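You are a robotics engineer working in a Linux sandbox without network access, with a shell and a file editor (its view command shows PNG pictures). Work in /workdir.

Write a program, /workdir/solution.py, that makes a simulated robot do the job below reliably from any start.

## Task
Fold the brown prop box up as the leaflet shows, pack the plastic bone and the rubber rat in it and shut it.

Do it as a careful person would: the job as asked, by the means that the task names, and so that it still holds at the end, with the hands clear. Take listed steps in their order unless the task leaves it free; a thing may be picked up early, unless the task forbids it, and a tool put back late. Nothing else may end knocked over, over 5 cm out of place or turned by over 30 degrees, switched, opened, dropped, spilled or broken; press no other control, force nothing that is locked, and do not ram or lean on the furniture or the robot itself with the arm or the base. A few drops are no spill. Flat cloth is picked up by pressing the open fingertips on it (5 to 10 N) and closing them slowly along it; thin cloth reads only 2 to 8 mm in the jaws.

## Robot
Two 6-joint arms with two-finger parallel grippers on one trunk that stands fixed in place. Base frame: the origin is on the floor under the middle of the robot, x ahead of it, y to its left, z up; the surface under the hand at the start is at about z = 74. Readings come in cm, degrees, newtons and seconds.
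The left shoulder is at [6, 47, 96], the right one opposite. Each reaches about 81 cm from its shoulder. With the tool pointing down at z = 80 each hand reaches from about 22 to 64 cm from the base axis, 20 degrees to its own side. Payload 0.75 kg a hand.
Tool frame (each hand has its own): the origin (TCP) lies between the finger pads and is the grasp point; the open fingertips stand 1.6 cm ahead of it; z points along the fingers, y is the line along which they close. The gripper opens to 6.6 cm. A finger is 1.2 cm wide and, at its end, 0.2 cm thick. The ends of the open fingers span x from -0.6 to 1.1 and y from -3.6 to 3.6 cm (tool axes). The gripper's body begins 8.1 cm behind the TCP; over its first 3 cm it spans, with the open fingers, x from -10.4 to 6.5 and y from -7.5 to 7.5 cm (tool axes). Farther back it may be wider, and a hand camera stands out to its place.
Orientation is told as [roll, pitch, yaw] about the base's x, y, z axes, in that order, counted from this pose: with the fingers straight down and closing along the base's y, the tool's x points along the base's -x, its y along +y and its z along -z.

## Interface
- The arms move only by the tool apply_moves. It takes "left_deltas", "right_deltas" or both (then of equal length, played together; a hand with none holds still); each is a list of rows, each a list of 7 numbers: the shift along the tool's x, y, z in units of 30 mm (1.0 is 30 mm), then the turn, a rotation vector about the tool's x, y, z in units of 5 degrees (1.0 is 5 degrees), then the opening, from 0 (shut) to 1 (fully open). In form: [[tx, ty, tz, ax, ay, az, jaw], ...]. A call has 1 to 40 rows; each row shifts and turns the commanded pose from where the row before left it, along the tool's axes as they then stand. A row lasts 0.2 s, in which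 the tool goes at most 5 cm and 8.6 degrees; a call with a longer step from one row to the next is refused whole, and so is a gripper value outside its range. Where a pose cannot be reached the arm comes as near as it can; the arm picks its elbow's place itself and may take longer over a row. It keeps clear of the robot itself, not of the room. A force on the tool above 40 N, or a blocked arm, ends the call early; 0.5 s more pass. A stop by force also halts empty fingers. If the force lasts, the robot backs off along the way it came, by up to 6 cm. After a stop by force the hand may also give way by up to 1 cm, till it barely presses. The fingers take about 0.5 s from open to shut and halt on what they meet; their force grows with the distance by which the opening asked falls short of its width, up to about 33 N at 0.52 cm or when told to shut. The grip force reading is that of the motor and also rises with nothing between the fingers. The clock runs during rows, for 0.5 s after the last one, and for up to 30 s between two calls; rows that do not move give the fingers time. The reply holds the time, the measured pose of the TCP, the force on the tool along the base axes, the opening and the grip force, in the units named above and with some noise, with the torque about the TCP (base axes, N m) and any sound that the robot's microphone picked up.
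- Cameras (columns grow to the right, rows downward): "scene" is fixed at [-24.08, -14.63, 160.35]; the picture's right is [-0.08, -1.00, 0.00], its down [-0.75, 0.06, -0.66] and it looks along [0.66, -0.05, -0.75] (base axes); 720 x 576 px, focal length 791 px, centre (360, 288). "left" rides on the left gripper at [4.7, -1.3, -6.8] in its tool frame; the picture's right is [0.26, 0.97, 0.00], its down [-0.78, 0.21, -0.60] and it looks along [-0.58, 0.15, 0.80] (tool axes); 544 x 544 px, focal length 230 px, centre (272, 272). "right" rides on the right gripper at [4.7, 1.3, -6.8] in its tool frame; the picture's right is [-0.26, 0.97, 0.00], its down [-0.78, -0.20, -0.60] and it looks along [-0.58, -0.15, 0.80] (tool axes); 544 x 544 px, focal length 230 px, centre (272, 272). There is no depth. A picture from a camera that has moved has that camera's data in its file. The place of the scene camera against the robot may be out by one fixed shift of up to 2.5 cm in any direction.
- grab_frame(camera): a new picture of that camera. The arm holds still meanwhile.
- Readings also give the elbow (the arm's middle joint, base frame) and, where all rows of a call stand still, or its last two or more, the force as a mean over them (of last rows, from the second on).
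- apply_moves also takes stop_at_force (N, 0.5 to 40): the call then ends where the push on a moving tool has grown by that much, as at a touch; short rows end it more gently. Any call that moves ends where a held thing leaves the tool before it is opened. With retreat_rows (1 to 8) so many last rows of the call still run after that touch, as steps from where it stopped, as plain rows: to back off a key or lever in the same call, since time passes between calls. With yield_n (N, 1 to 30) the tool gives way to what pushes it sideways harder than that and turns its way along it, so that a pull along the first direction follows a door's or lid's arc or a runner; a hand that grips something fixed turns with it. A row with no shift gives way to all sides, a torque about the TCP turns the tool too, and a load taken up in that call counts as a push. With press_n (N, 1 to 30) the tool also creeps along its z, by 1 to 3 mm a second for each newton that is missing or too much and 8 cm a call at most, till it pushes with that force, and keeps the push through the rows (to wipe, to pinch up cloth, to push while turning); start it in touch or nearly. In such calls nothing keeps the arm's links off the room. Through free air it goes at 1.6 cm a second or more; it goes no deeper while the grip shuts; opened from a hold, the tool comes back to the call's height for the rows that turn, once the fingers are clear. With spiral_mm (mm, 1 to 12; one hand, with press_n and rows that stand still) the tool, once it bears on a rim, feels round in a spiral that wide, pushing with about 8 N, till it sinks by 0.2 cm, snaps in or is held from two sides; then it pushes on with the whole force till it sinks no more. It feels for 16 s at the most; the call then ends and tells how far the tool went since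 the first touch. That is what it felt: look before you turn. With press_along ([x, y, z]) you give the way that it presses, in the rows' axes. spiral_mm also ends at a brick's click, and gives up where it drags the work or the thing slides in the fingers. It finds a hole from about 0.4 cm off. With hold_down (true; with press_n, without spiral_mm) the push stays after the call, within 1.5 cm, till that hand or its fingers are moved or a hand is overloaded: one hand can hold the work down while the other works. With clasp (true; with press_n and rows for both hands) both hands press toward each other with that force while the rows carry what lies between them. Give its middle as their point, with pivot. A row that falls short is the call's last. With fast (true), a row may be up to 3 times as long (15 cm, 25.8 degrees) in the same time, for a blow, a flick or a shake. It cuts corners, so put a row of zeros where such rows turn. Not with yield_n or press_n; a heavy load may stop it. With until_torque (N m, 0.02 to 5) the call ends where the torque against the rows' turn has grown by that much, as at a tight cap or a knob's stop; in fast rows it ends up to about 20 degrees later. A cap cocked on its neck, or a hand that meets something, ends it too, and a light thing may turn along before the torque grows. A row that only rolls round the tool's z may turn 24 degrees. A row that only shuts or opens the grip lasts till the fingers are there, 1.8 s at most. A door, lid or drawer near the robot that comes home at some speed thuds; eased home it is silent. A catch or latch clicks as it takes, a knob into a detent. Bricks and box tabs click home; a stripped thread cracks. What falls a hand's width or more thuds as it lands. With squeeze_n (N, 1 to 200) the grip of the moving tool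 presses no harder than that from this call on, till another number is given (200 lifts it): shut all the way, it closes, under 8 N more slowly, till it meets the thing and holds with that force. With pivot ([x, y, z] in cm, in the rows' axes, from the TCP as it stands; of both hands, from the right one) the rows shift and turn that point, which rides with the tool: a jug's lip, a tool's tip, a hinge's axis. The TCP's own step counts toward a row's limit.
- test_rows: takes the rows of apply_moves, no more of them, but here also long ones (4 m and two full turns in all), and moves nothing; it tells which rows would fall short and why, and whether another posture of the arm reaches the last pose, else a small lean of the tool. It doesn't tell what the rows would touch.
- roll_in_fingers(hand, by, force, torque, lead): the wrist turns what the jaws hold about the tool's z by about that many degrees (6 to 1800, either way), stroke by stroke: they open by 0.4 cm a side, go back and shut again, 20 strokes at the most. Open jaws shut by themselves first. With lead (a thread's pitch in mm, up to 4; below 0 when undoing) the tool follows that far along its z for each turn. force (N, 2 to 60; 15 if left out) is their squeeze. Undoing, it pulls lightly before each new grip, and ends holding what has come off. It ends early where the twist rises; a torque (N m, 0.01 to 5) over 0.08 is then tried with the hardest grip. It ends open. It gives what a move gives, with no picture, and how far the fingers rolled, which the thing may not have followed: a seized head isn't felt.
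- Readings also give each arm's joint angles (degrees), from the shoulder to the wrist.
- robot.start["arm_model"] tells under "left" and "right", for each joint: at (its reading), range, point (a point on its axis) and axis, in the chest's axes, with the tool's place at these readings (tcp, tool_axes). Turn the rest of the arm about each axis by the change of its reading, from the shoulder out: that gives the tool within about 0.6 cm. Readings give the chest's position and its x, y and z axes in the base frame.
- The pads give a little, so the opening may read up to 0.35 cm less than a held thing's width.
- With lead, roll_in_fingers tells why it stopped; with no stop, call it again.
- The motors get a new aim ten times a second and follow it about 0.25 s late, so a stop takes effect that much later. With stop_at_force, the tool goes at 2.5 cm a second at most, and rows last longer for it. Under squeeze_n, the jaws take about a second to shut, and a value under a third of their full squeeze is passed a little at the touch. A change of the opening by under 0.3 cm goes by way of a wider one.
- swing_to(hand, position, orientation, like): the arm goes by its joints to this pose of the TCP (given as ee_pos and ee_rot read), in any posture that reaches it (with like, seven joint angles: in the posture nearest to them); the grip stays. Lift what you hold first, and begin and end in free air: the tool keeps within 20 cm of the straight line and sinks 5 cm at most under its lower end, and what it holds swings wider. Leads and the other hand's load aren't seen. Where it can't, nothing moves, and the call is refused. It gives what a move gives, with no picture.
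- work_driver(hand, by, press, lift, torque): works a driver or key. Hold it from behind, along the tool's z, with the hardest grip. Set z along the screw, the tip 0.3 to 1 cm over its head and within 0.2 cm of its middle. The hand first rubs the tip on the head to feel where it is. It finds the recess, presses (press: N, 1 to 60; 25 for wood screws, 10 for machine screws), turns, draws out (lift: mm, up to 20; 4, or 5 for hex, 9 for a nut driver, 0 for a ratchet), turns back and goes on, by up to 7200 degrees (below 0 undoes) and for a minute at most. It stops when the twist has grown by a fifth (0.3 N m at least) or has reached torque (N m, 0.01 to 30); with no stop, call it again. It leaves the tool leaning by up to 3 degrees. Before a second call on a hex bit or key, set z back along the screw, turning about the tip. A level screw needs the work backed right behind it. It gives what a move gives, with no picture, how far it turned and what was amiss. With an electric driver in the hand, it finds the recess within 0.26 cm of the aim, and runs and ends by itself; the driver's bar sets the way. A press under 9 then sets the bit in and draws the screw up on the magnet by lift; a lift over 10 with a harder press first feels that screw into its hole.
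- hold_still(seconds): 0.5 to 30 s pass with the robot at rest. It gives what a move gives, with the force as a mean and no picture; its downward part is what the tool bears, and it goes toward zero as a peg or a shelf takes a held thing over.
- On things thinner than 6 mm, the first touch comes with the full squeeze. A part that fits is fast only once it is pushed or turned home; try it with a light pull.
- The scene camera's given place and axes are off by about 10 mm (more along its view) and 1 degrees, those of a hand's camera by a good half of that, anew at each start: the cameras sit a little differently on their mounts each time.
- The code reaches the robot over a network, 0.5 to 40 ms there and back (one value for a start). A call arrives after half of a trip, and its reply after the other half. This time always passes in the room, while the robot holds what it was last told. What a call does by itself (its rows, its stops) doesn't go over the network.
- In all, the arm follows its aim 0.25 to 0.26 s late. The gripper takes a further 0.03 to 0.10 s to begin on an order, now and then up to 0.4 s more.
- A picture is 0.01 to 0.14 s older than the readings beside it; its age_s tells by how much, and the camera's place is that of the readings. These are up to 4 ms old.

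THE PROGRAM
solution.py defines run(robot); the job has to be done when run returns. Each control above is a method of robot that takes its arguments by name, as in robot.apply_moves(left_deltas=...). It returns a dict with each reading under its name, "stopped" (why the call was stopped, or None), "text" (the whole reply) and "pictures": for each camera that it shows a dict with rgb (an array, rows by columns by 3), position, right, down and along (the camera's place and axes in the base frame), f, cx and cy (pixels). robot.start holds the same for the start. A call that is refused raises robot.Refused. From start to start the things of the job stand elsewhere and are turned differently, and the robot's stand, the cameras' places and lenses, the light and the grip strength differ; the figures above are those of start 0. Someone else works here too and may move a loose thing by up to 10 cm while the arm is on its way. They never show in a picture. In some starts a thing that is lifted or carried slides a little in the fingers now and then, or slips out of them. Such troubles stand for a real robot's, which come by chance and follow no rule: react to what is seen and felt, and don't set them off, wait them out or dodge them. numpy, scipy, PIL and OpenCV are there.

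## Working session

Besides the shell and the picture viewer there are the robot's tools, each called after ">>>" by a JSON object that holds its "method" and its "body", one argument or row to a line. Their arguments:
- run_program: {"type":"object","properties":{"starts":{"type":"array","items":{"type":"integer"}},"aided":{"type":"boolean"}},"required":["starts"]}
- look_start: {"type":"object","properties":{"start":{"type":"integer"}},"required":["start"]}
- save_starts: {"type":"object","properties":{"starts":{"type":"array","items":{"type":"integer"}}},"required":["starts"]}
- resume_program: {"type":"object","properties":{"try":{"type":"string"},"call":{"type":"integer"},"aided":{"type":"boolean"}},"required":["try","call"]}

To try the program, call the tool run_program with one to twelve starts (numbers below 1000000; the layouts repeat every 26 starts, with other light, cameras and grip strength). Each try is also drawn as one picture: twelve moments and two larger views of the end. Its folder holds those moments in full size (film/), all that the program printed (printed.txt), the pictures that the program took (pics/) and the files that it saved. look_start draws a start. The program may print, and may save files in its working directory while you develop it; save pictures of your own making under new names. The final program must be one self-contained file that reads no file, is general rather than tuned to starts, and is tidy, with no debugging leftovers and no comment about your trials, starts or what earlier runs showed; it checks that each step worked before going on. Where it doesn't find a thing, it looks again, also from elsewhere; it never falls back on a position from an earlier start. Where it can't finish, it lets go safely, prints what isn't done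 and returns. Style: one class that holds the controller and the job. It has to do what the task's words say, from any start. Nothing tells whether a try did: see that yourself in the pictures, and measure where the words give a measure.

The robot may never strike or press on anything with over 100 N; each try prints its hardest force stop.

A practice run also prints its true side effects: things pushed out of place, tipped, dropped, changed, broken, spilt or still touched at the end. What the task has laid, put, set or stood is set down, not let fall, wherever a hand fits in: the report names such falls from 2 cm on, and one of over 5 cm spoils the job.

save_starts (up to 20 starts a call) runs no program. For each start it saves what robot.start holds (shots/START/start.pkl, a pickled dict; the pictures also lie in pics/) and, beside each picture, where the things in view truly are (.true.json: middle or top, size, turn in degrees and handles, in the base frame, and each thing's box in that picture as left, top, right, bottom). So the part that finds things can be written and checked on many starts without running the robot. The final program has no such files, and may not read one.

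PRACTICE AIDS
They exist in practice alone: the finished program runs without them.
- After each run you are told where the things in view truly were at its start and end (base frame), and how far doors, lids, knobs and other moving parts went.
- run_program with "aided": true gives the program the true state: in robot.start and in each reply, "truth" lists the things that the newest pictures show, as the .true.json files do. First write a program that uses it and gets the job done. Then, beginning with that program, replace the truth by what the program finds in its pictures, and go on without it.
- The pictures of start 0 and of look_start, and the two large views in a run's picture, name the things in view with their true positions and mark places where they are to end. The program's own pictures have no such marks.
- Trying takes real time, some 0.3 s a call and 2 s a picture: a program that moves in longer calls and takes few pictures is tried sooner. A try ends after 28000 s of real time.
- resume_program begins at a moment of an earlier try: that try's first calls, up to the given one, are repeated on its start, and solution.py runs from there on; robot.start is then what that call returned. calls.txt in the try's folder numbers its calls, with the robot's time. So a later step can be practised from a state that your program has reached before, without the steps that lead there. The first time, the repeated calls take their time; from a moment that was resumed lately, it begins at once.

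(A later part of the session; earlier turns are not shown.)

View /workdir/v/a.png

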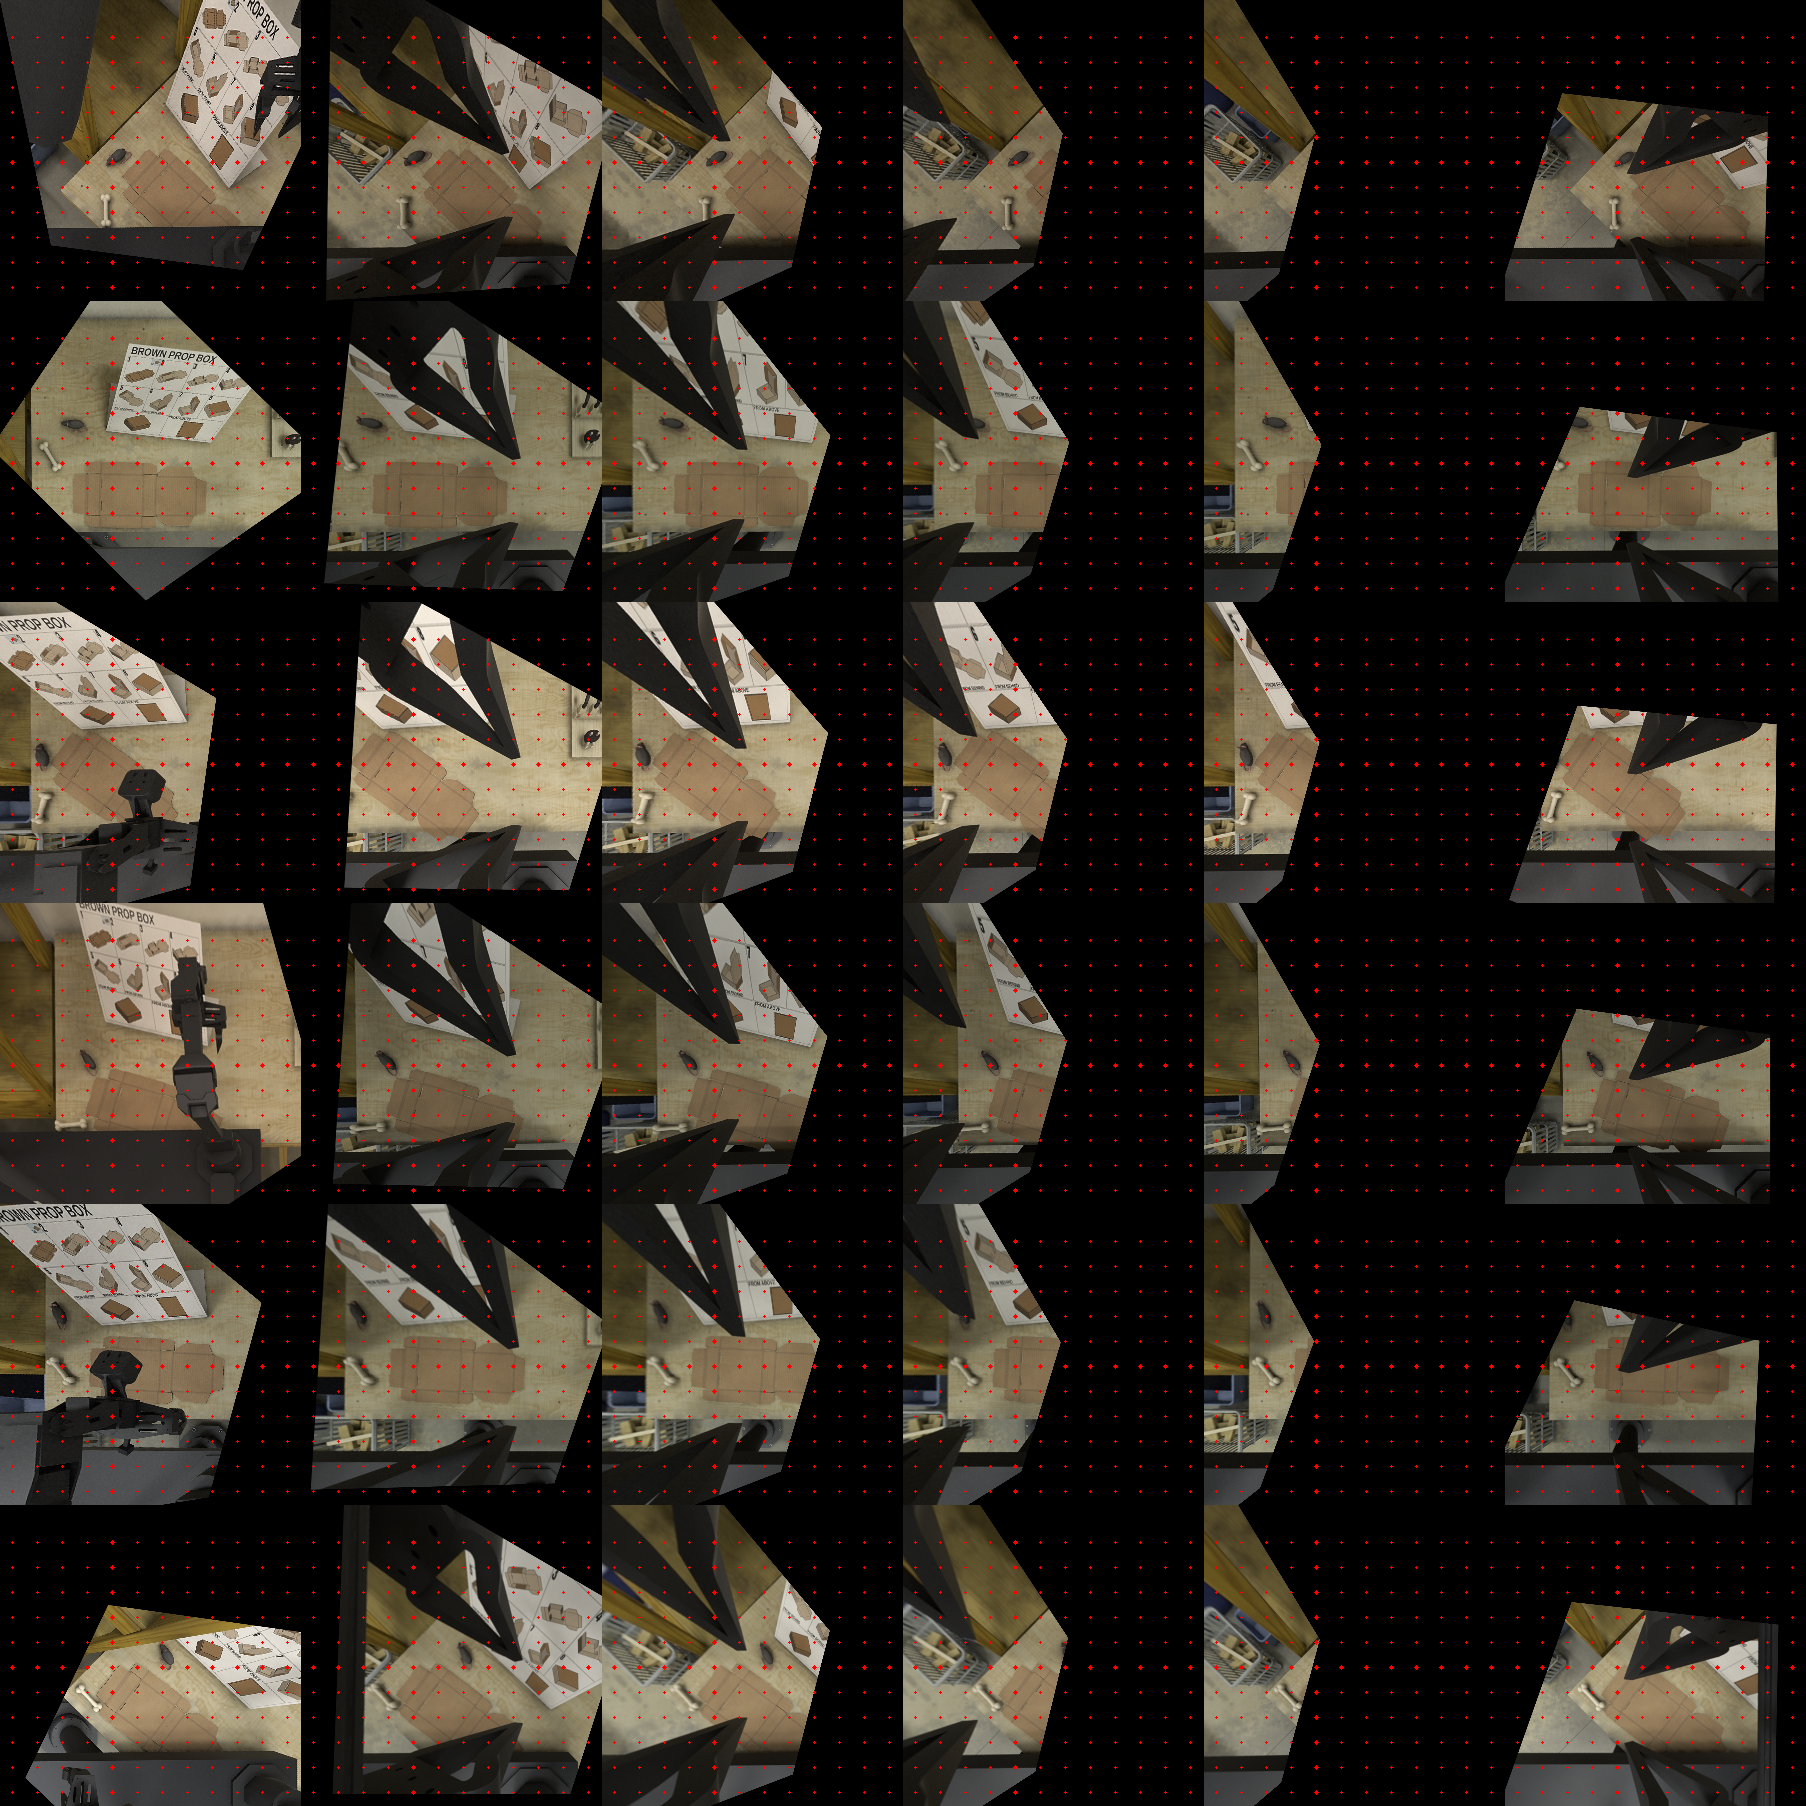

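```bash
cd /workdir; ls; ls fin dev; wc -l fin/*.py dev/ops*.py; cat b.sh
```

```text
__pycache__
ang.sh
b.sh
dev
fake.py
fin
geo.py
leaf.py
lg.sh
m2.sh
maps.py
mk.sh
outline.py
pics
r1.py
r2.py
r3.py
r4.py
r5.py
r6.py
r7.py
r8.py
rec.py
rep.py
runs
shots
solution.py
start0
t.py
t1.py
t10.py
t11.py
t12.py
t13.py
t14.py
t15.py
t16.py
t17.py
t2.py
t3.py
t4.py
t5.py
t6.py
t7.py
t8.py
t9.py
tv0.py
tv1.py
tv2.py
tv3.py
v
dev:
ctl2.py
e1.py
e10.py
e11.py
e12.py
e13.py
e14.py
e15.py
e16.py
e17.py
e18.py
e19.py
e2.py
e20.py
e21.py
e22.py
e23.py
e24.py
e25.py
e26.py
e27.py
e28.py
e29.py
e3.py
e30.py
e31.py
e32.py
e33.py
e4.py
e5.py
e6.py
e7.py
e8.py
e9.py
est0.py
fit0.py
lib0.py
lib1.py
lib2.py
model.py
ops.py
ops10.py
ops11.py
ops12.py
ops13.py
ops14.py
ops15.py
ops16.py
ops17.py
ops18.py
ops2.py
ops3.py
ops4.py
ops5.py
ops6.py
ops7.py
ops8.py
ops9.py

fin:
a_geom.py
b_vision.py
d_ways.py
f_core.py
x1.py
z_dev.py
   298 fin/a_geom.py
   242 fin/b_vision.py
    53 fin/d_ways.py
   339 fin/f_core.py
     9 fin/x1.py
    42 fin/z_dev.py
    59 dev/ops.py
    87 dev/ops10.py
    27 dev/ops11.py
    67 dev/ops12.py
    26 dev/ops13.py
    40 dev/ops14.py
    45 dev/ops15.py
    47 dev/ops16.py
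    32 dev/ops17.py
    34 dev/ops18.py
    21 dev/ops2.py
    73 dev/ops3.py
    42 dev/ops4.py
    57 dev/ops5.py
    36 dev/ops6.py
    46 dev/ops7.py
    46 dev/ops8.py
    50 dev/ops9.py
  1818 total
#!/bin/sh
cat fin/[a-y]_*.py fin/z_dev.py fin/$1.py > solution.py; python3 -c "import solution"
```

```bash
cd /workdir; cat fin/a_geom.py fin/b_vision.py
```

```text
"""Fold a flat mailer box, pack a bone and a rat in it and shut it, with two arms.

Lengths are in cm, angles in degrees, forces in N.  The box frame has its origin under the
middle of the base; +Y points to the rolled front wall, -Y to the lid, and +Z is up.
"""
import re
from dataclasses import dataclass, replace
from itertools import product

import cv2
import numpy as np
from scipy.spatial import cKDTree
from scipy.spatial.transform import Rotation


# ---------------------------------------------------------------- small geometry

def vec(*values):
    return np.array(values, float)


def unit(v):
    v = np.asarray(v, float)
    return v / np.maximum(np.linalg.norm(v, axis=-1, keepdims=True), 1e-12)


def cross(a, b):
    a, b = np.asarray(a, float), np.asarray(b, float)
    return a[..., [1, 2, 0]] * b[..., [2, 0, 1]] - a[..., [2, 0, 1]] * b[..., [1, 2, 0]]


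def sin(deg):
    return np.sin(np.radians(deg))


def cos(deg):
    return np.cos(np.radians(deg))


def atan2(y, x):
    return np.degrees(np.arctan2(y, x))


def polar(deg):
    return vec(cos(deg), sin(deg))


def wrap(deg, period=360):
    return (deg + period / 2) % period - period / 2


def turn(rotvec):
    return cv2.Rodrigues(np.radians(np.array(rotvec, float)))[0]


def rotvec(matrix):
    return np.degrees(Rotation.from_matrix(matrix).as_rotvec())


def about(axis, deg):
    """Rotation matrices about the x, y or z axis (0, 1, 2) for any array of angles."""
    c, s, i, j = cos(deg), sin(deg), (axis + 1) % 3, (axis + 2) % 3
    m = np.zeros(np.shape(deg) + (3, 3))
    m[..., axis, axis] = 1
    m[..., i, i], m[..., i, j], m[..., j, i], m[..., j, j] = c, -s, s, c
    return m


def aim(z, y):
    """Tool axes with the fingers along z, closing as nearly as possible along y."""
    z = unit(z)
    y = unit(y - z * (z @ y))
    return np.array([cross(y, z), y, z]).T


def lean(azimuth, tilt):
    """The downward direction, tilted towards an azimuth."""
    return vec(*(sin(tilt) * polar(azimuth)), -cos(tilt))


UP = vec(0, 0, 1)
TABLE_Z = 74.0


# ---------------------------------------------------------------- the arms

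HANDS = ('left', 'right')
SIDE = {'left': -1, 'right': 1}
SHOULDER = {'left': vec(6, 47, 96.01), 'right': vec(6, -47, 96.01)}
UPPER_ARM, FOREARM, HAND, ELBOW_ZERO = 30.59, 30.0, 19.97, 78.69
JOINT_RANGE = np.array([[-175, 175], [-104, 70], [2, 178], [-175, 175], [-105, 126], [-175, 175.]])
DOWN = np.diag([-1., 1, -1])
FLANGE = np.array([[0, 0, 1], [0, 1, 0], [-1, 0, 0.]])
OPEN = 6.59
TIP = vec(.25, 0, 1.65)
STIFFNESS = vec(1.4, 4.2, 5, .8, 1.2, .17)      # N m per degree of each joint
FRICTION = vec(.15, 1.14, .4, .15, .28, .17)    # degrees by which each joint trails
ARM_ERROR = vec(1, 1, 1, 1.5, 2.5, 1.5, *[.5] * 3, *[.6] * 3, .08, .15, 1, 1, *[.3] * 8, *[.15] * 6)


def forward(hand, q):
    """TCP, tool axes, joint axes and a point on each joint axis."""
    base = turn((0, 0, q[0]))
    fore = base @ turn((0, q[1] + q[2] - 90, 0))
    rolled = fore @ turn((q[3], 0, 0))
    bent = rolled @ turn((0, q[4], 0))
    tool = bent @ turn((q[5], 0, 0)) @ FLANGE
    shoulder = SHOULDER[hand]
    elbow = shoulder + UPPER_ARM * base @ vec(cos(q[1] - ELBOW_ZERO), 0, -sin(q[1] - ELBOW_ZERO))
    wrist = elbow + FOREARM * fore[:, 0]
    axes = np.array([UP, base[:, 1], base[:, 1], fore[:, 0], rolled[:, 1], bent[:, 0]])
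    return wrist + HAND * tool[:, 2], tool, axes, np.array([shoulder, shoulder, elbow, wrist, wrist, wrist])


def inverse(hand, tcp, tool):
    """Joint angles, elbow and shoulder-to-wrist distance for any array of poses."""
    d = tcp - HAND * tool[..., 2] - SHOULDER[hand]
    reach = np.linalg.norm(d, axis=-1)
    r = np.clip(reach, 5, UPPER_ARM + FOREARM - .01)
    rise = np.degrees(np.arcsin(d[..., 2] / np.maximum(reach, 1e-6))
                      + np.arccos((UPPER_ARM ** 2 + r * r - FOREARM ** 2) / (2 * UPPER_ARM * r)))
    bend = np.degrees(np.arccos((r * r - UPPER_ARM ** 2 - FOREARM ** 2) / (2 * UPPER_ARM * FOREARM)))
    yaw = atan2(d[..., 1], d[..., 0])
    m = np.swapaxes(about(2, yaw) @ about(1, bend - rise), -1, -2) @ tool @ FLANGE.T
    q = np.stack([yaw, ELBOW_ZERO - rise, bend + 90 - ELBOW_ZERO, atan2(m[..., 1, 0], -m[..., 2, 0]),
                  np.degrees(np.arccos(np.clip(m[..., 0, 0], -1, 1))), atan2(m[..., 0, 1], m[..., 0, 2])], -1)
    elbow = SHOULDER[hand] + UPPER_ARM * np.stack([cos(rise) * cos(yaw), cos(rise) * sin(yaw), sin(rise)], -1)
    return q, elbow, reach


def joints_for(hand, tcp, tool, near=None):
    """Joint angles for one pose (the wrist posture nearest to `near`), or None out of reach."""
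    q, _, reach = inverse(hand, tcp, tool)
    if reach > UPPER_ARM + FOREARM - .02:
        return None
    if near is None:
        return q
    flipped = q * [1, 1, 1, 1, -1, 1] + [0, 0, 0, 180, 0, 180]
    return min((near + wrap(x - near) for x in (q, flipped)), key=lambda x: abs(x - near).sum())


def joint_margin(q):
    return np.minimum(q - JOINT_RANGE[:, 0], JOINT_RANGE[:, 1] - q).min(-1)


def read_pose(hand, reply):
    tool = Rotation.from_euler('xyz', reply[hand + '_ee_rot'], degrees=True).as_matrix() @ DOWN
    return np.array(reply[hand + '_ee_pos'], float), tool


def read_joints(hand, reply):
    s = SIDE[hand]
    coarse = np.array(reply[hand + '_joint angles'])[[0, 1, 3, 4, 5, 6]] * [s, 1, 1, s, 1, s]
    fine = joints_for(hand, *read_pose(hand, reply), coarse)
    return coarse if fine is None or abs(fine - coarse).max() > 3 else fine


def gravity_torque(tcp, tool, axes, points):
    """Torque of the arm's own weight on joints 2 to 5."""
    centres = np.array([points[1] + 21 * unit(points[2] - points[1]), (points[2] + points[3]) / 2,
                        points[3] - 4 * axes[3], tcp - 11.5 * tool[:, 2]])
    carried = np.array([[.8, .32, .41, .72], [0, .32, .41, .72], [0, 0, .41, .72], [0, 0, 0, .72]])
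    arms = (carried[..., None] * (centres - points[1:5, None])).sum(1)
    return .0981 * (axes[1:5] * cross(arms, -UP)).sum(1)


def true_pose(hand, q, error):
    """Where the tool really is at motor angles q, and how that depends on the arm's errors.

    The errors: 6 joint offsets, 6 of the camera's mount, 4 sags under load, 8 tilts of axes, 6 lengths.
    """
    tcp, tool, axes, points = forward(hand, q + error[:6])
    load = gravity_torque(tcp, tool, axes, points) - [8, 3.4, 0, 0]
    upper = unit(points[2] - points[1])

    def screws(directions, through):
        return np.vstack([np.radians(cross(directions, tcp - through).T), directions.T])

    normals = cross([axes[0], upper, axes[2], axes[3], axes[4]], axes[[1, 1, 3, 4, 5]])
    joints = screws(axes, points)
    tilts = screws(np.array([[1, 0, 0], [0, 1, 0], normals[0], upper, *normals[1:]]), points[[0, 0, 1, 2, 2, 2, 3, 3]])
    lengths = np.vstack([np.array([*np.eye(3), upper, axes[3], axes[1]]).T, np.zeros((3, 6))])
    jacobian = np.hstack([joints, np.zeros((6, 6)), joints[:, 1:5] * load, tilts, lengths])
    change = jacobian[:, 12:] @ error[12:]
    return tcp + change[:3], turn(change[3:]) @ tool, jacobian


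# ---------------------------------------------------------------- the box

def mirrored(outline):
    return [(-x, y) for x, y in outline][::-1]


SIDE_WALL = [(8.15, -8.32), (13.05, -8.32), (13.05, 8.33), (8.15, 8.33)]
FRONT_EAR = [(8.42, 8.33), (12.92, 8.33), (12.92, 11.9), (11.9, 14.28), (8.42, 14.28)]
BACK_EAR = [(8.42, -8.32), (8.42, -14.0), (11.9, -14.0), (12.92, -12.0), (12.92, -8.32)]
WING = [(7.7, -14.3), (7.7, -29.3), (11.68, -27.75), (11.68, -18.85), (10.25, -16.5), (8.75, -14.9)]
# name: (parent, a point on the crease, the crease's axis, outline in the flat blank)
PANELS = {
    'base': (None, (0, 0), (1, 0), [(-8.15, -8.65), (8.15, -8.65), (8.15, 8.67), (-8.15, 8.67)]),
    'left side': ('base', (8.15, 0), (0, -1), SIDE_WALL),
    'right side': ('base', (-8.15, 0), (0, 1), mirrored(SIDE_WALL)),
    'left front ear': ('left side', (0, 8.33), (1, 0), FRONT_EAR),
    'right front ear': ('right side', (0, 8.33), (1, 0), mirrored(FRONT_EAR)),
    'left back ear': ('left side', (0, -8.32), (-1, 0), BACK_EAR),
    'right back ear': ('right side', (0, -8.32), (-1, 0), mirrored(BACK_EAR)),
    'front wall': ('base', (0, 8.67), (1, 0), [(-8.15, 8.67), (8.15, 8.67), (8.15, 13.56), (-8.15, 13.56)]),
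    'wall top': ('front wall', (0, 13.56), (1, 0), [(-7.85, 13.56), (7.85, 13.56), (7.85, 14.24), (-7.85, 14.24)]),
    'inner wall': ('wall top', (0, 14.24), (1, 0), [(-7.85, 14.24), (7.85, 14.24), (7.66, 18.82), (-7.66, 18.82)]),
    'back wall': ('base', (0, -8.65), (-1, 0), [(-8.15, -13.55), (8.15, -13.55), (8.15, -8.65), (-8.15, -8.65)]),
    'lid': ('back wall', (0, -13.55), (-1, 0), [(-7.7, -29.84), (7.7, -29.84), (7.7, -13.55), (-7.7, -13.55)]),
    'left lid wing': ('lid', (7.7, 0), (0, -1), WING),
    'right lid wing': ('lid', (-7.7, 0), (0, 1), mirrored(WING)),
    'lid flap': ('lid', (0, -29.84), (-1, 0), [(-5.95, -33.95), (5.95, -33.95), (6.96, -29.84), (-6.96, -29.84)]),
}
NAMES = list(PANELS)
INDEX = {name: i for i, name in enumerate(NAMES)}
HALF_CARD = .15
TABS = (2.85, 6.1, .28)     # the inner wall's tabs: from |x|, to |x|, how far they stand out


def fold_vector(angles):
    return np.array([angles.get(name, 0.) for name in NAMES])


def panel_frames(folds):
    """Axes and origin of each panel's middle plane, for one fold angle per panel."""
    axes, origins = np.tile(np.eye(3), (len(NAMES), 1, 1)), np.tile(HALF_CARD * UP, (len(NAMES), 1))
    for i, (parent, pivot, axis, _) in enumerate(PANELS.values()):
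        if parent:
            k, pivot, fold = INDEX[parent], vec(*pivot, 0), turn(vec(*axis, 0) * folds[i])
            axes[i], origins[i] = axes[k] @ fold, origins[k] + axes[k] @ (pivot - fold @ pivot)
    return axes, origins


def panel_point(name, point, angles):
    axes, origins = panel_frames(fold_vector(angles))
    return np.asarray(point) @ axes[INDEX[name]].T + origins[INDEX[name]]


def half_planes(outline):
    """Rows (nx, ny, c) with nx x + ny y + c <= 0 inside a convex outline; always six of them."""
    a = np.array(outline)
    along = unit(np.roll(a, -1, 0) - a)
    normal = np.c_[along[:, 1], -along[:, 0]]
    rows = np.c_[normal, -(normal * a).sum(1)]
    return rows[np.arange(6) % len(rows)]


BOUNDS = np.array([half_planes(panel[3]) for panel in PANELS.values()])


def moved_by(name):
    """The creases that move a panel: its own and those of its parents."""
    return [] if name == 'base' else [INDEX[name]] + moved_by(PANELS[name][0])


MOVED_BY = np.array([[i in moved_by(name) for i in range(len(NAMES))] for name in NAMES])


def outline_samples(step=.45):
    """Points along all edges: position, outward normal, panel, and whether the edge is the panel's own crease."""
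    rows = []
    for i, (name, (parent, _, _, outline)) in enumerate(PANELS.items()):
        for a, b in zip(np.array(outline), np.roll(outline, -1, 0)):
            length, along = np.linalg.norm(b - a), unit(b - a)
            normal = vec(along[1], -along[0])
            for s in np.arange(.3, length - .25, step):
                p = a + s * along
                beyond = [NAMES[k] for k in np.flatnonzero((BOUNDS @ vec(*(p + .05 * normal), 1)).max(1) < 0)]
                if beyond and parent not in beyond or beyond and name == 'inner wall':
                    continue
                if name == 'inner wall' and normal[1] > .9 and TABS[0] < abs(p[0]) < TABS[1]:
                    p = p + TABS[2] * normal
                rows.append([*p, 0, *normal, 0, i, bool(beyond)])
    rows = np.array(rows)
    return rows[:, :3], rows[:, 3:6], rows[:, 6].astype(int), rows[:, 7] > 0


EDGE_POINT, EDGE_NORMAL, EDGE_PANEL, EDGE_CREASE = outline_samples()


def surface_samples(name, step):
    """Points all over a panel, its rim included, in the flat blank."""
    outline = np.array(PANELS[name][3])
    low, high = outline.min(0), outline.max(0)
    grid = np.mgrid[low[0]:high[0]:step, low[1]:high[1]:step].reshape(2, -1).T
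    inside = (np.c_[grid, np.ones(len(grid))] @ BOUNDS[INDEX[name]].T).max(1) < 0
    rim = [np.linspace(a, b, int(np.linalg.norm(b - a) / step) + 2) for a, b in zip(outline, np.roll(outline, 1, 0))]
    points = np.vstack([grid[inside]] + rim)
    return np.c_[points, np.zeros(len(points))]


SURFACE = [surface_samples(name, 1.5) for name in NAMES]


def box_points(folds):
    return np.vstack([points @ axes.T + origin for points, axes, origin in zip(SURFACE, *panel_frames(folds))])


# ---------------------------------------------------------------- seeing the box

CARD_TINT = .11     # how much redder (log red/green) the card is than the table top


def log_colours(rgb):
    image = cv2.log(cv2.GaussianBlur(rgb.astype(np.float32), (0, 0), .8) + 4)
    return image[..., 0] - image[..., 1], image[..., 0] - image[..., 2], image.mean(2)


def table_colour(rgb, where):
    """Tint, warmth and brightness of the table top, from pixels that show both table and card."""
    tint, warmth, light = (x[where] for x in log_colours(rgb))
    usable = (light > np.percentile(light, 85) - .5) & (warmth - tint > .1)
    bins = np.arange(-.1, .4, .005)
    counts = np.convolve(np.histogram(tint[usable], bins)[0], np.hanning(7), 'same')
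    gap = round(CARD_TINT / .005)
    table = usable & (abs(tint - bins[np.argmax(counts[:-gap] * counts[gap:])]) < .025)
    return vec(*(np.median(x[table]) for x in (tint, warmth, light))) if table.sum() > 500 else None


@dataclass
class View:
    """A picture, prepared for fitting; `axes` (rows: right, down, along) and `eye` are in the box frame."""
    f: float
    centre: np.ndarray
    tint: np.ndarray
    warmth: np.ndarray
    light: np.ndarray
    hidden: np.ndarray
    card: np.ndarray
    slopes: np.ndarray
    axes: np.ndarray = None
    eye: np.ndarray = None

    def project(self, points):
        local = (points - self.eye) @ self.axes.T
        return local[..., :2] / np.maximum(local[..., 2:], .3) * self.f + self.centre, local

    def rays(self, pixels):
        flat = (pixels - self.centre) / self.f
        return unit(np.concatenate([flat, np.ones(flat.shape[:-1] + (1,))], -1) @ self.axes)

    def moved(self, change):
        return replace(self, eye=self.eye + change[:3], axes=self.axes @ turn(change[3:6]).T)


def prepare(picture, table):
    tint, warmth, light = (x - np.float32(t) for x, t in zip(log_colours(picture['rgb']), table))
    grey = cv2.blur(tint, (3, 3)) < .07 - .1 * (light + .7)
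    dark = ((light < -.65) & grey | (light < -1.9)).astype(np.uint8)
    hidden = cv2.dilate(cv2.morphologyEx(dark, cv2.MORPH_OPEN, np.ones((5, 5))), np.ones((9, 9))).astype(np.float32)
    card = np.clip((tint + .05 * np.clip(light, -.3, .6)) / (CARD_TINT - .01), 0, 1)
    slopes = cv2.merge([cv2.Sobel(x, -1, *d, scale=1 / 8) for x in (card, light) for d in ((1, 0), (0, 1))])
    return View(picture['f'], vec(picture['cx'] - .5, picture['cy'] - .5), tint, warmth, light, hidden,
                (2 * card - 1) * (1 - hidden), slopes)


def sample(image, pixels, outside=0):
    flat = np.clip(pixels, -99, 9999).reshape(len(pixels), -1, 2).astype(np.float32)
    values = cv2.remap(image, flat, None, cv2.INTER_LINEAR, borderValue=outside)
    return values.reshape(pixels.shape[:-1] + image.shape[2:])


def first_hit(eye, rays, axes, origins):
    """Distance to the first panel along each ray (inf for none), and that panel."""
    start = np.einsum('kij,ki->kj', axes, eye - origins)
    local = rays @ axes
    distance = -start[:, 2:] / np.where(abs(local[..., 2]) < 1e-6, 1e-6, local[..., 2])
    at = start[:, None, :2] + distance[..., None] * local[..., :2]
    inside = (at @ BOUNDS[..., :2].transpose(0, 2, 1) + BOUNDS[:, None, :, 2]).max(2) < 0
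    distance = np.where(inside & (distance > 0), distance, np.inf)
    return distance.min(0), distance.argmin(0)


def visible_edges(view, folds):
    """The edges that should show: point, pixel, outward image normal, panel, and whether no card lies behind."""
    axes, origins = panel_frames(folds)
    frame = axes[EDGE_PANEL]
    point = np.einsum('nij,nj->ni', frame, EDGE_POINT) + origins[EDGE_PANEL]
    pixel, local = view.project(point)
    keep = (local[:, 2] > 1.5) & (sample(view.hidden, pixel, 1) < .1)
    if not keep.any():
        return None
    point, frame, panel, crease = point[keep], frame[keep], EDGE_PANEL[keep], EDGE_CREASE[keep]
    out, face = np.einsum('nij,nj->ni', frame, EDGE_NORMAL[keep]), frame[..., 2]
    depth = np.linalg.norm(point - view.eye, axis=1)
    ray = (point - view.eye) / depth[:, None]
    across = unit(cross(cross(face, out), ray))
    across *= np.sign((across * out).sum(1, keepdims=True) + 1e-9)
    thick = HALF_CARD * np.where(crease[:, None], across, face * np.sign((face * across).sum(1, keepdims=True)))
    beyond = unit(point + thick + across * np.maximum(.32, 3 * depth / view.f)[:, None] - view.eye)
    distance, behind = (x.reshape(2, -1) for x in first_hit(view.eye, np.vstack([ray, beyond]), axes, origins))
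    free = np.isinf(distance[1])
    flush = (abs((axes[behind[1], :, 2] * face).sum(1)) > .94) & (abs(distance[1] - depth) < 1.2)
    seen = (distance.min(0) > depth - .5) & (free | ~flush & (~crease | (distance[1] > depth + 1)))
    rim = seen & ~crease & ((out * ray).sum(1) < 0) & (2 * (thick * across).sum(1) * view.f / depth > 3)
    index = np.r_[np.flatnonzero(seen), np.flatnonzero(rim)]
    if len(index) < 3:
        return None
    point = np.vstack([(point + thick)[seen], (point - thick)[rim]])
    pixel = view.project(point)[0]
    along = unit(view.project(point + .05 * cross(face, out)[index])[0] - pixel)
    normal = along[:, ::-1] * [1, -1]
    normal *= np.sign(((view.project(point + .05 * across[index])[0] - pixel) * normal).sum(1, keepdims=True))
    return point, pixel, normal, panel[index], np.r_[free[seen], np.zeros(rim.sum(), bool)]


def edge_strength(view, pixel, normal, free, offsets):
    """How clear an edge is (1: just visible) at each offset along the normals."""
    at = pixel[:, None] + offsets[:, None] * normal[:, None]
    along = normal[:, None, ::-1] * [2, -2]
    slopes = sum(sample(view.slopes, at + k * along) for k in (-1, 0, 1)) / 3
    card, light = ((slopes[..., k:k + 2] * normal[:, None]).sum(-1) for k in (0, 2))
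    return np.where(free[:, None], -card / .07, abs(light) / .022) * (sample(view.hidden, at, 1) < .1)


def silhouette(view, folds, shrink):
    axes, origins = panel_frames(folds)
    mask = np.zeros([n // shrink for n in view.card.shape], np.uint8)
    for (_, _, _, outline), frame, origin in zip(PANELS.values(), axes, origins):
        corners = view.project(np.array(outline) @ frame[:, :2].T + origin)[1]
        if corners[:, 2].min() < 1:
            clipped = []
            for a, b in zip(corners, np.roll(corners, -1, 0)):
                clipped += [a] * int(a[2] >= 1)
                if (a[2] >= 1) != (b[2] >= 1):
                    clipped.append(a + (b - a) * (1 - a[2]) / (b[2] - a[2]))
            if not clipped:
                continue
            corners = np.array(clipped)
        pixels = (corners[:, :2] / corners[:, 2:] * view.f + view.centre + .5) / shrink - .5
        cv2.fillConvexPoly(mask, (pixels * 8).astype(np.int32), 1, shift=3)
    return mask


def likeness(view, folds, small_card):
    """How well a folded state explains the picture (a log-likelihood, roughly)."""
    score = .1 * (small_card * silhouette(view, folds, 4)).sum()
    edges = visible_edges(view, folds)
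    if edges:
        _, pixel, normal, _, free = edges
        strength = edge_strength(view, pixel, normal, free, vec(-1.5, 0, 1.5)).max(1)
        score += (np.clip(strength, .4, 2.2) - 1.2).sum()
    return score


def scan_crease(view, folds, index, mean, spread):
    """The most likely angle of one crease."""
    small_card = cv2.resize(view.card, None, fx=.25, fy=.25, interpolation=cv2.INTER_AREA)

    def score(angle):
        trial = folds.copy()
        trial[index] = angle
        return likeness(view, trial, small_card) - ((angle - mean) / spread) ** 2

    best = max(np.arange(max(0, mean - 3 * spread), min(135, mean + 3 * spread) + 4, 4), key=score)
    return max((best - 2, best, best + 2), key=score)


def table_grid(view, image, middle, half, step, height=0., outside=0):
    """An image seen from above; row and column run along x and y of the view's frame."""
    ticks = np.arange(-half, half + step / 2, step)
    points = np.stack(np.broadcast_arrays(middle[0] + ticks[:, None], middle[1] + ticks, height), -1)
    pixel, local = view.project(points)
    return sample(image, np.where(local[..., 2:] > 1, pixel, -99), outside)


def search_box(view, folds, shift, spin):
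    """Coarse search on the table: the box's likely (x, y, yaw) in its assumed frame, within so much shift and spin."""
    step, half, middle = .5, 32, vec(0, -7)
    reach = int(np.ceil(shift / step)) * step
    seen = table_grid(view, cv2.blur(view.card, (3, 3)), middle, half + reach, step)
    ticks = np.arange(-half, half + step / 2, step)
    axes, origins = panel_frames(folds)
    near = np.arange(-reach, reach + step / 2, step)
    found = []
    for yaw in np.linspace(-spin, spin, 2 * int(spin / 3) + 1):
        shape = np.zeros((len(ticks), len(ticks)), np.uint8)
        for (_, _, _, outline), frame, origin in zip(PANELS.values(), axes, origins):
            corners = (np.array(outline) @ frame[:, :2].T + origin) @ about(2, yaw).T - view.eye
            ground = view.eye[:2] - corners[:, :2] * view.eye[2] / np.minimum(corners[:, 2:], -.25 * view.eye[2])
            cv2.fillConvexPoly(shape, ((ground - middle + half)[:, ::-1] * 8 / step).astype(np.int32), 1, shift=3)
        template = 2. * shape - cv2.dilate(shape, np.ones((13, 13)))
        score = cv2.matchTemplate(seen, template.astype(np.float32), cv2.TM_CCORR)
        score -= 20 * ((near[:, None] ** 2 + near ** 2) / shift ** 2 + (yaw / spin) ** 2)
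        i, j = np.unravel_index(score.argmax(), score.shape)
        found.append((score[i, j], near[i], near[j], yaw))
    return vec(*max(found)[1:])


def fit_edges(view, folds, prior, start):
    """Refine the camera's pose against the box and the fold angles, from `start`, as changes to `view` and `folds`.

    Gives the changes, their covariance, the number of outline points matched and their share of all.
    """
    stiffness, change, covariance, hits = np.linalg.inv(prior), start.copy(), prior, np.zeros(0, bool)
    for blur in (9, 6, 4, 2.8, 2, 1.4, 1.1, 1):
        now, angles = view.moved(change), folds + change[6:]
        edges = visible_edges(now, angles)
        if edges is None:
            return change, prior, 0, 0
        point, pixel, normal, panel, free = edges
        offsets = np.linspace(-1, 1, 41) * max(5, 3 * blur)
        strength = edge_strength(now, pixel, normal, free, offsets)
        peak = (strength[:, 1:-1] > np.maximum(1, strength[:, :-2])) & (strength[:, 1:-1] >= strength[:, 2:])
        merit = peak * np.minimum(strength[:, 1:-1], 3) * np.exp(-(offsets[1:-1] / blur) ** 2 / 8)
        rows, j = np.arange(len(point)), merit.argmax(1) + 1
        before, at, after = strength[rows, j - 1], strength[rows, j], strength[rows, j + 1]
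        miss = offsets[j] + (offsets[1] - offsets[0]) * (before - after) / np.minimum(2 * (before - 2 * at + after), -1e-6)
        found = merit.max(1) > 0
        local = now.project(point)[1]
        pull = np.c_[normal, -(normal * local[:, :2]).sum(1) / local[:, 2]] * now.f / local[:, 2:] @ now.axes
        axes, origins = panel_frames(angles)
        hinge = np.einsum('kij,kj->ki', axes[..., :2], [panel[2] for panel in PANELS.values()])
        pivot = np.einsum('kij,kj->ki', axes[..., :2], [panel[1] for panel in PANELS.values()]) + origins
        swing = (cross(point, pull) @ hinge.T - pull @ cross(hinge, pivot).T) * MOVED_BY[panel]
        jacobian = np.c_[-pull, np.radians(-cross(point - now.eye, pull)), np.radians(swing)]
        noise = np.hypot(blur, .04 * now.f / local[:, 2]) * np.where(free, 1, 1.3)
        weight = found * np.where(free, .3, .15 if blur < 5 else .03) / noise ** 2 / (1 + (miss / noise) ** 2 / 2) ** 2
        covariance = np.linalg.inv(jacobian.T @ (jacobian * weight[:, None]) + stiffness)
        change = change + covariance @ (jacobian.T @ (weight * np.where(found, miss, 0)) - stiffness @ change)
        hits = (found & (abs(miss) < 2 * noise))[free]
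    return change, covariance, hits.sum(), hits.sum() / max(len(hits), 1)


def fit_box(view, folds, prior):
    """Search for the box, scan the doubtful creases and refine; gives what fit_edges gives."""
    spread, start = np.sqrt(np.diag(prior)), np.zeros(len(prior))
    shift = np.hypot(spread[:2].max(), np.radians(spread[3:5].max()) * view.eye[2])
    if shift > .4:
        x, y, yaw = search_box(view, folds, min(3 * shift, 40), min(3 * spread[5] + 3, 75))
        start[:3], start[5] = about(2, -yaw) @ (view.eye - vec(x, y, 0)) - view.eye, -yaw
    doubtful = np.flatnonzero(spread[6:] > 4)
    for _ in range(2 if len(doubtful) else 1):
        for i in doubtful:
            start[6 + i] = scan_crease(view.moved(start), folds + start[6:], i, folds[i], spread[6 + i]) - folds[i]
        result = fit_edges(view, folds, prior, start)
        start = result[0].copy()
    return result
```

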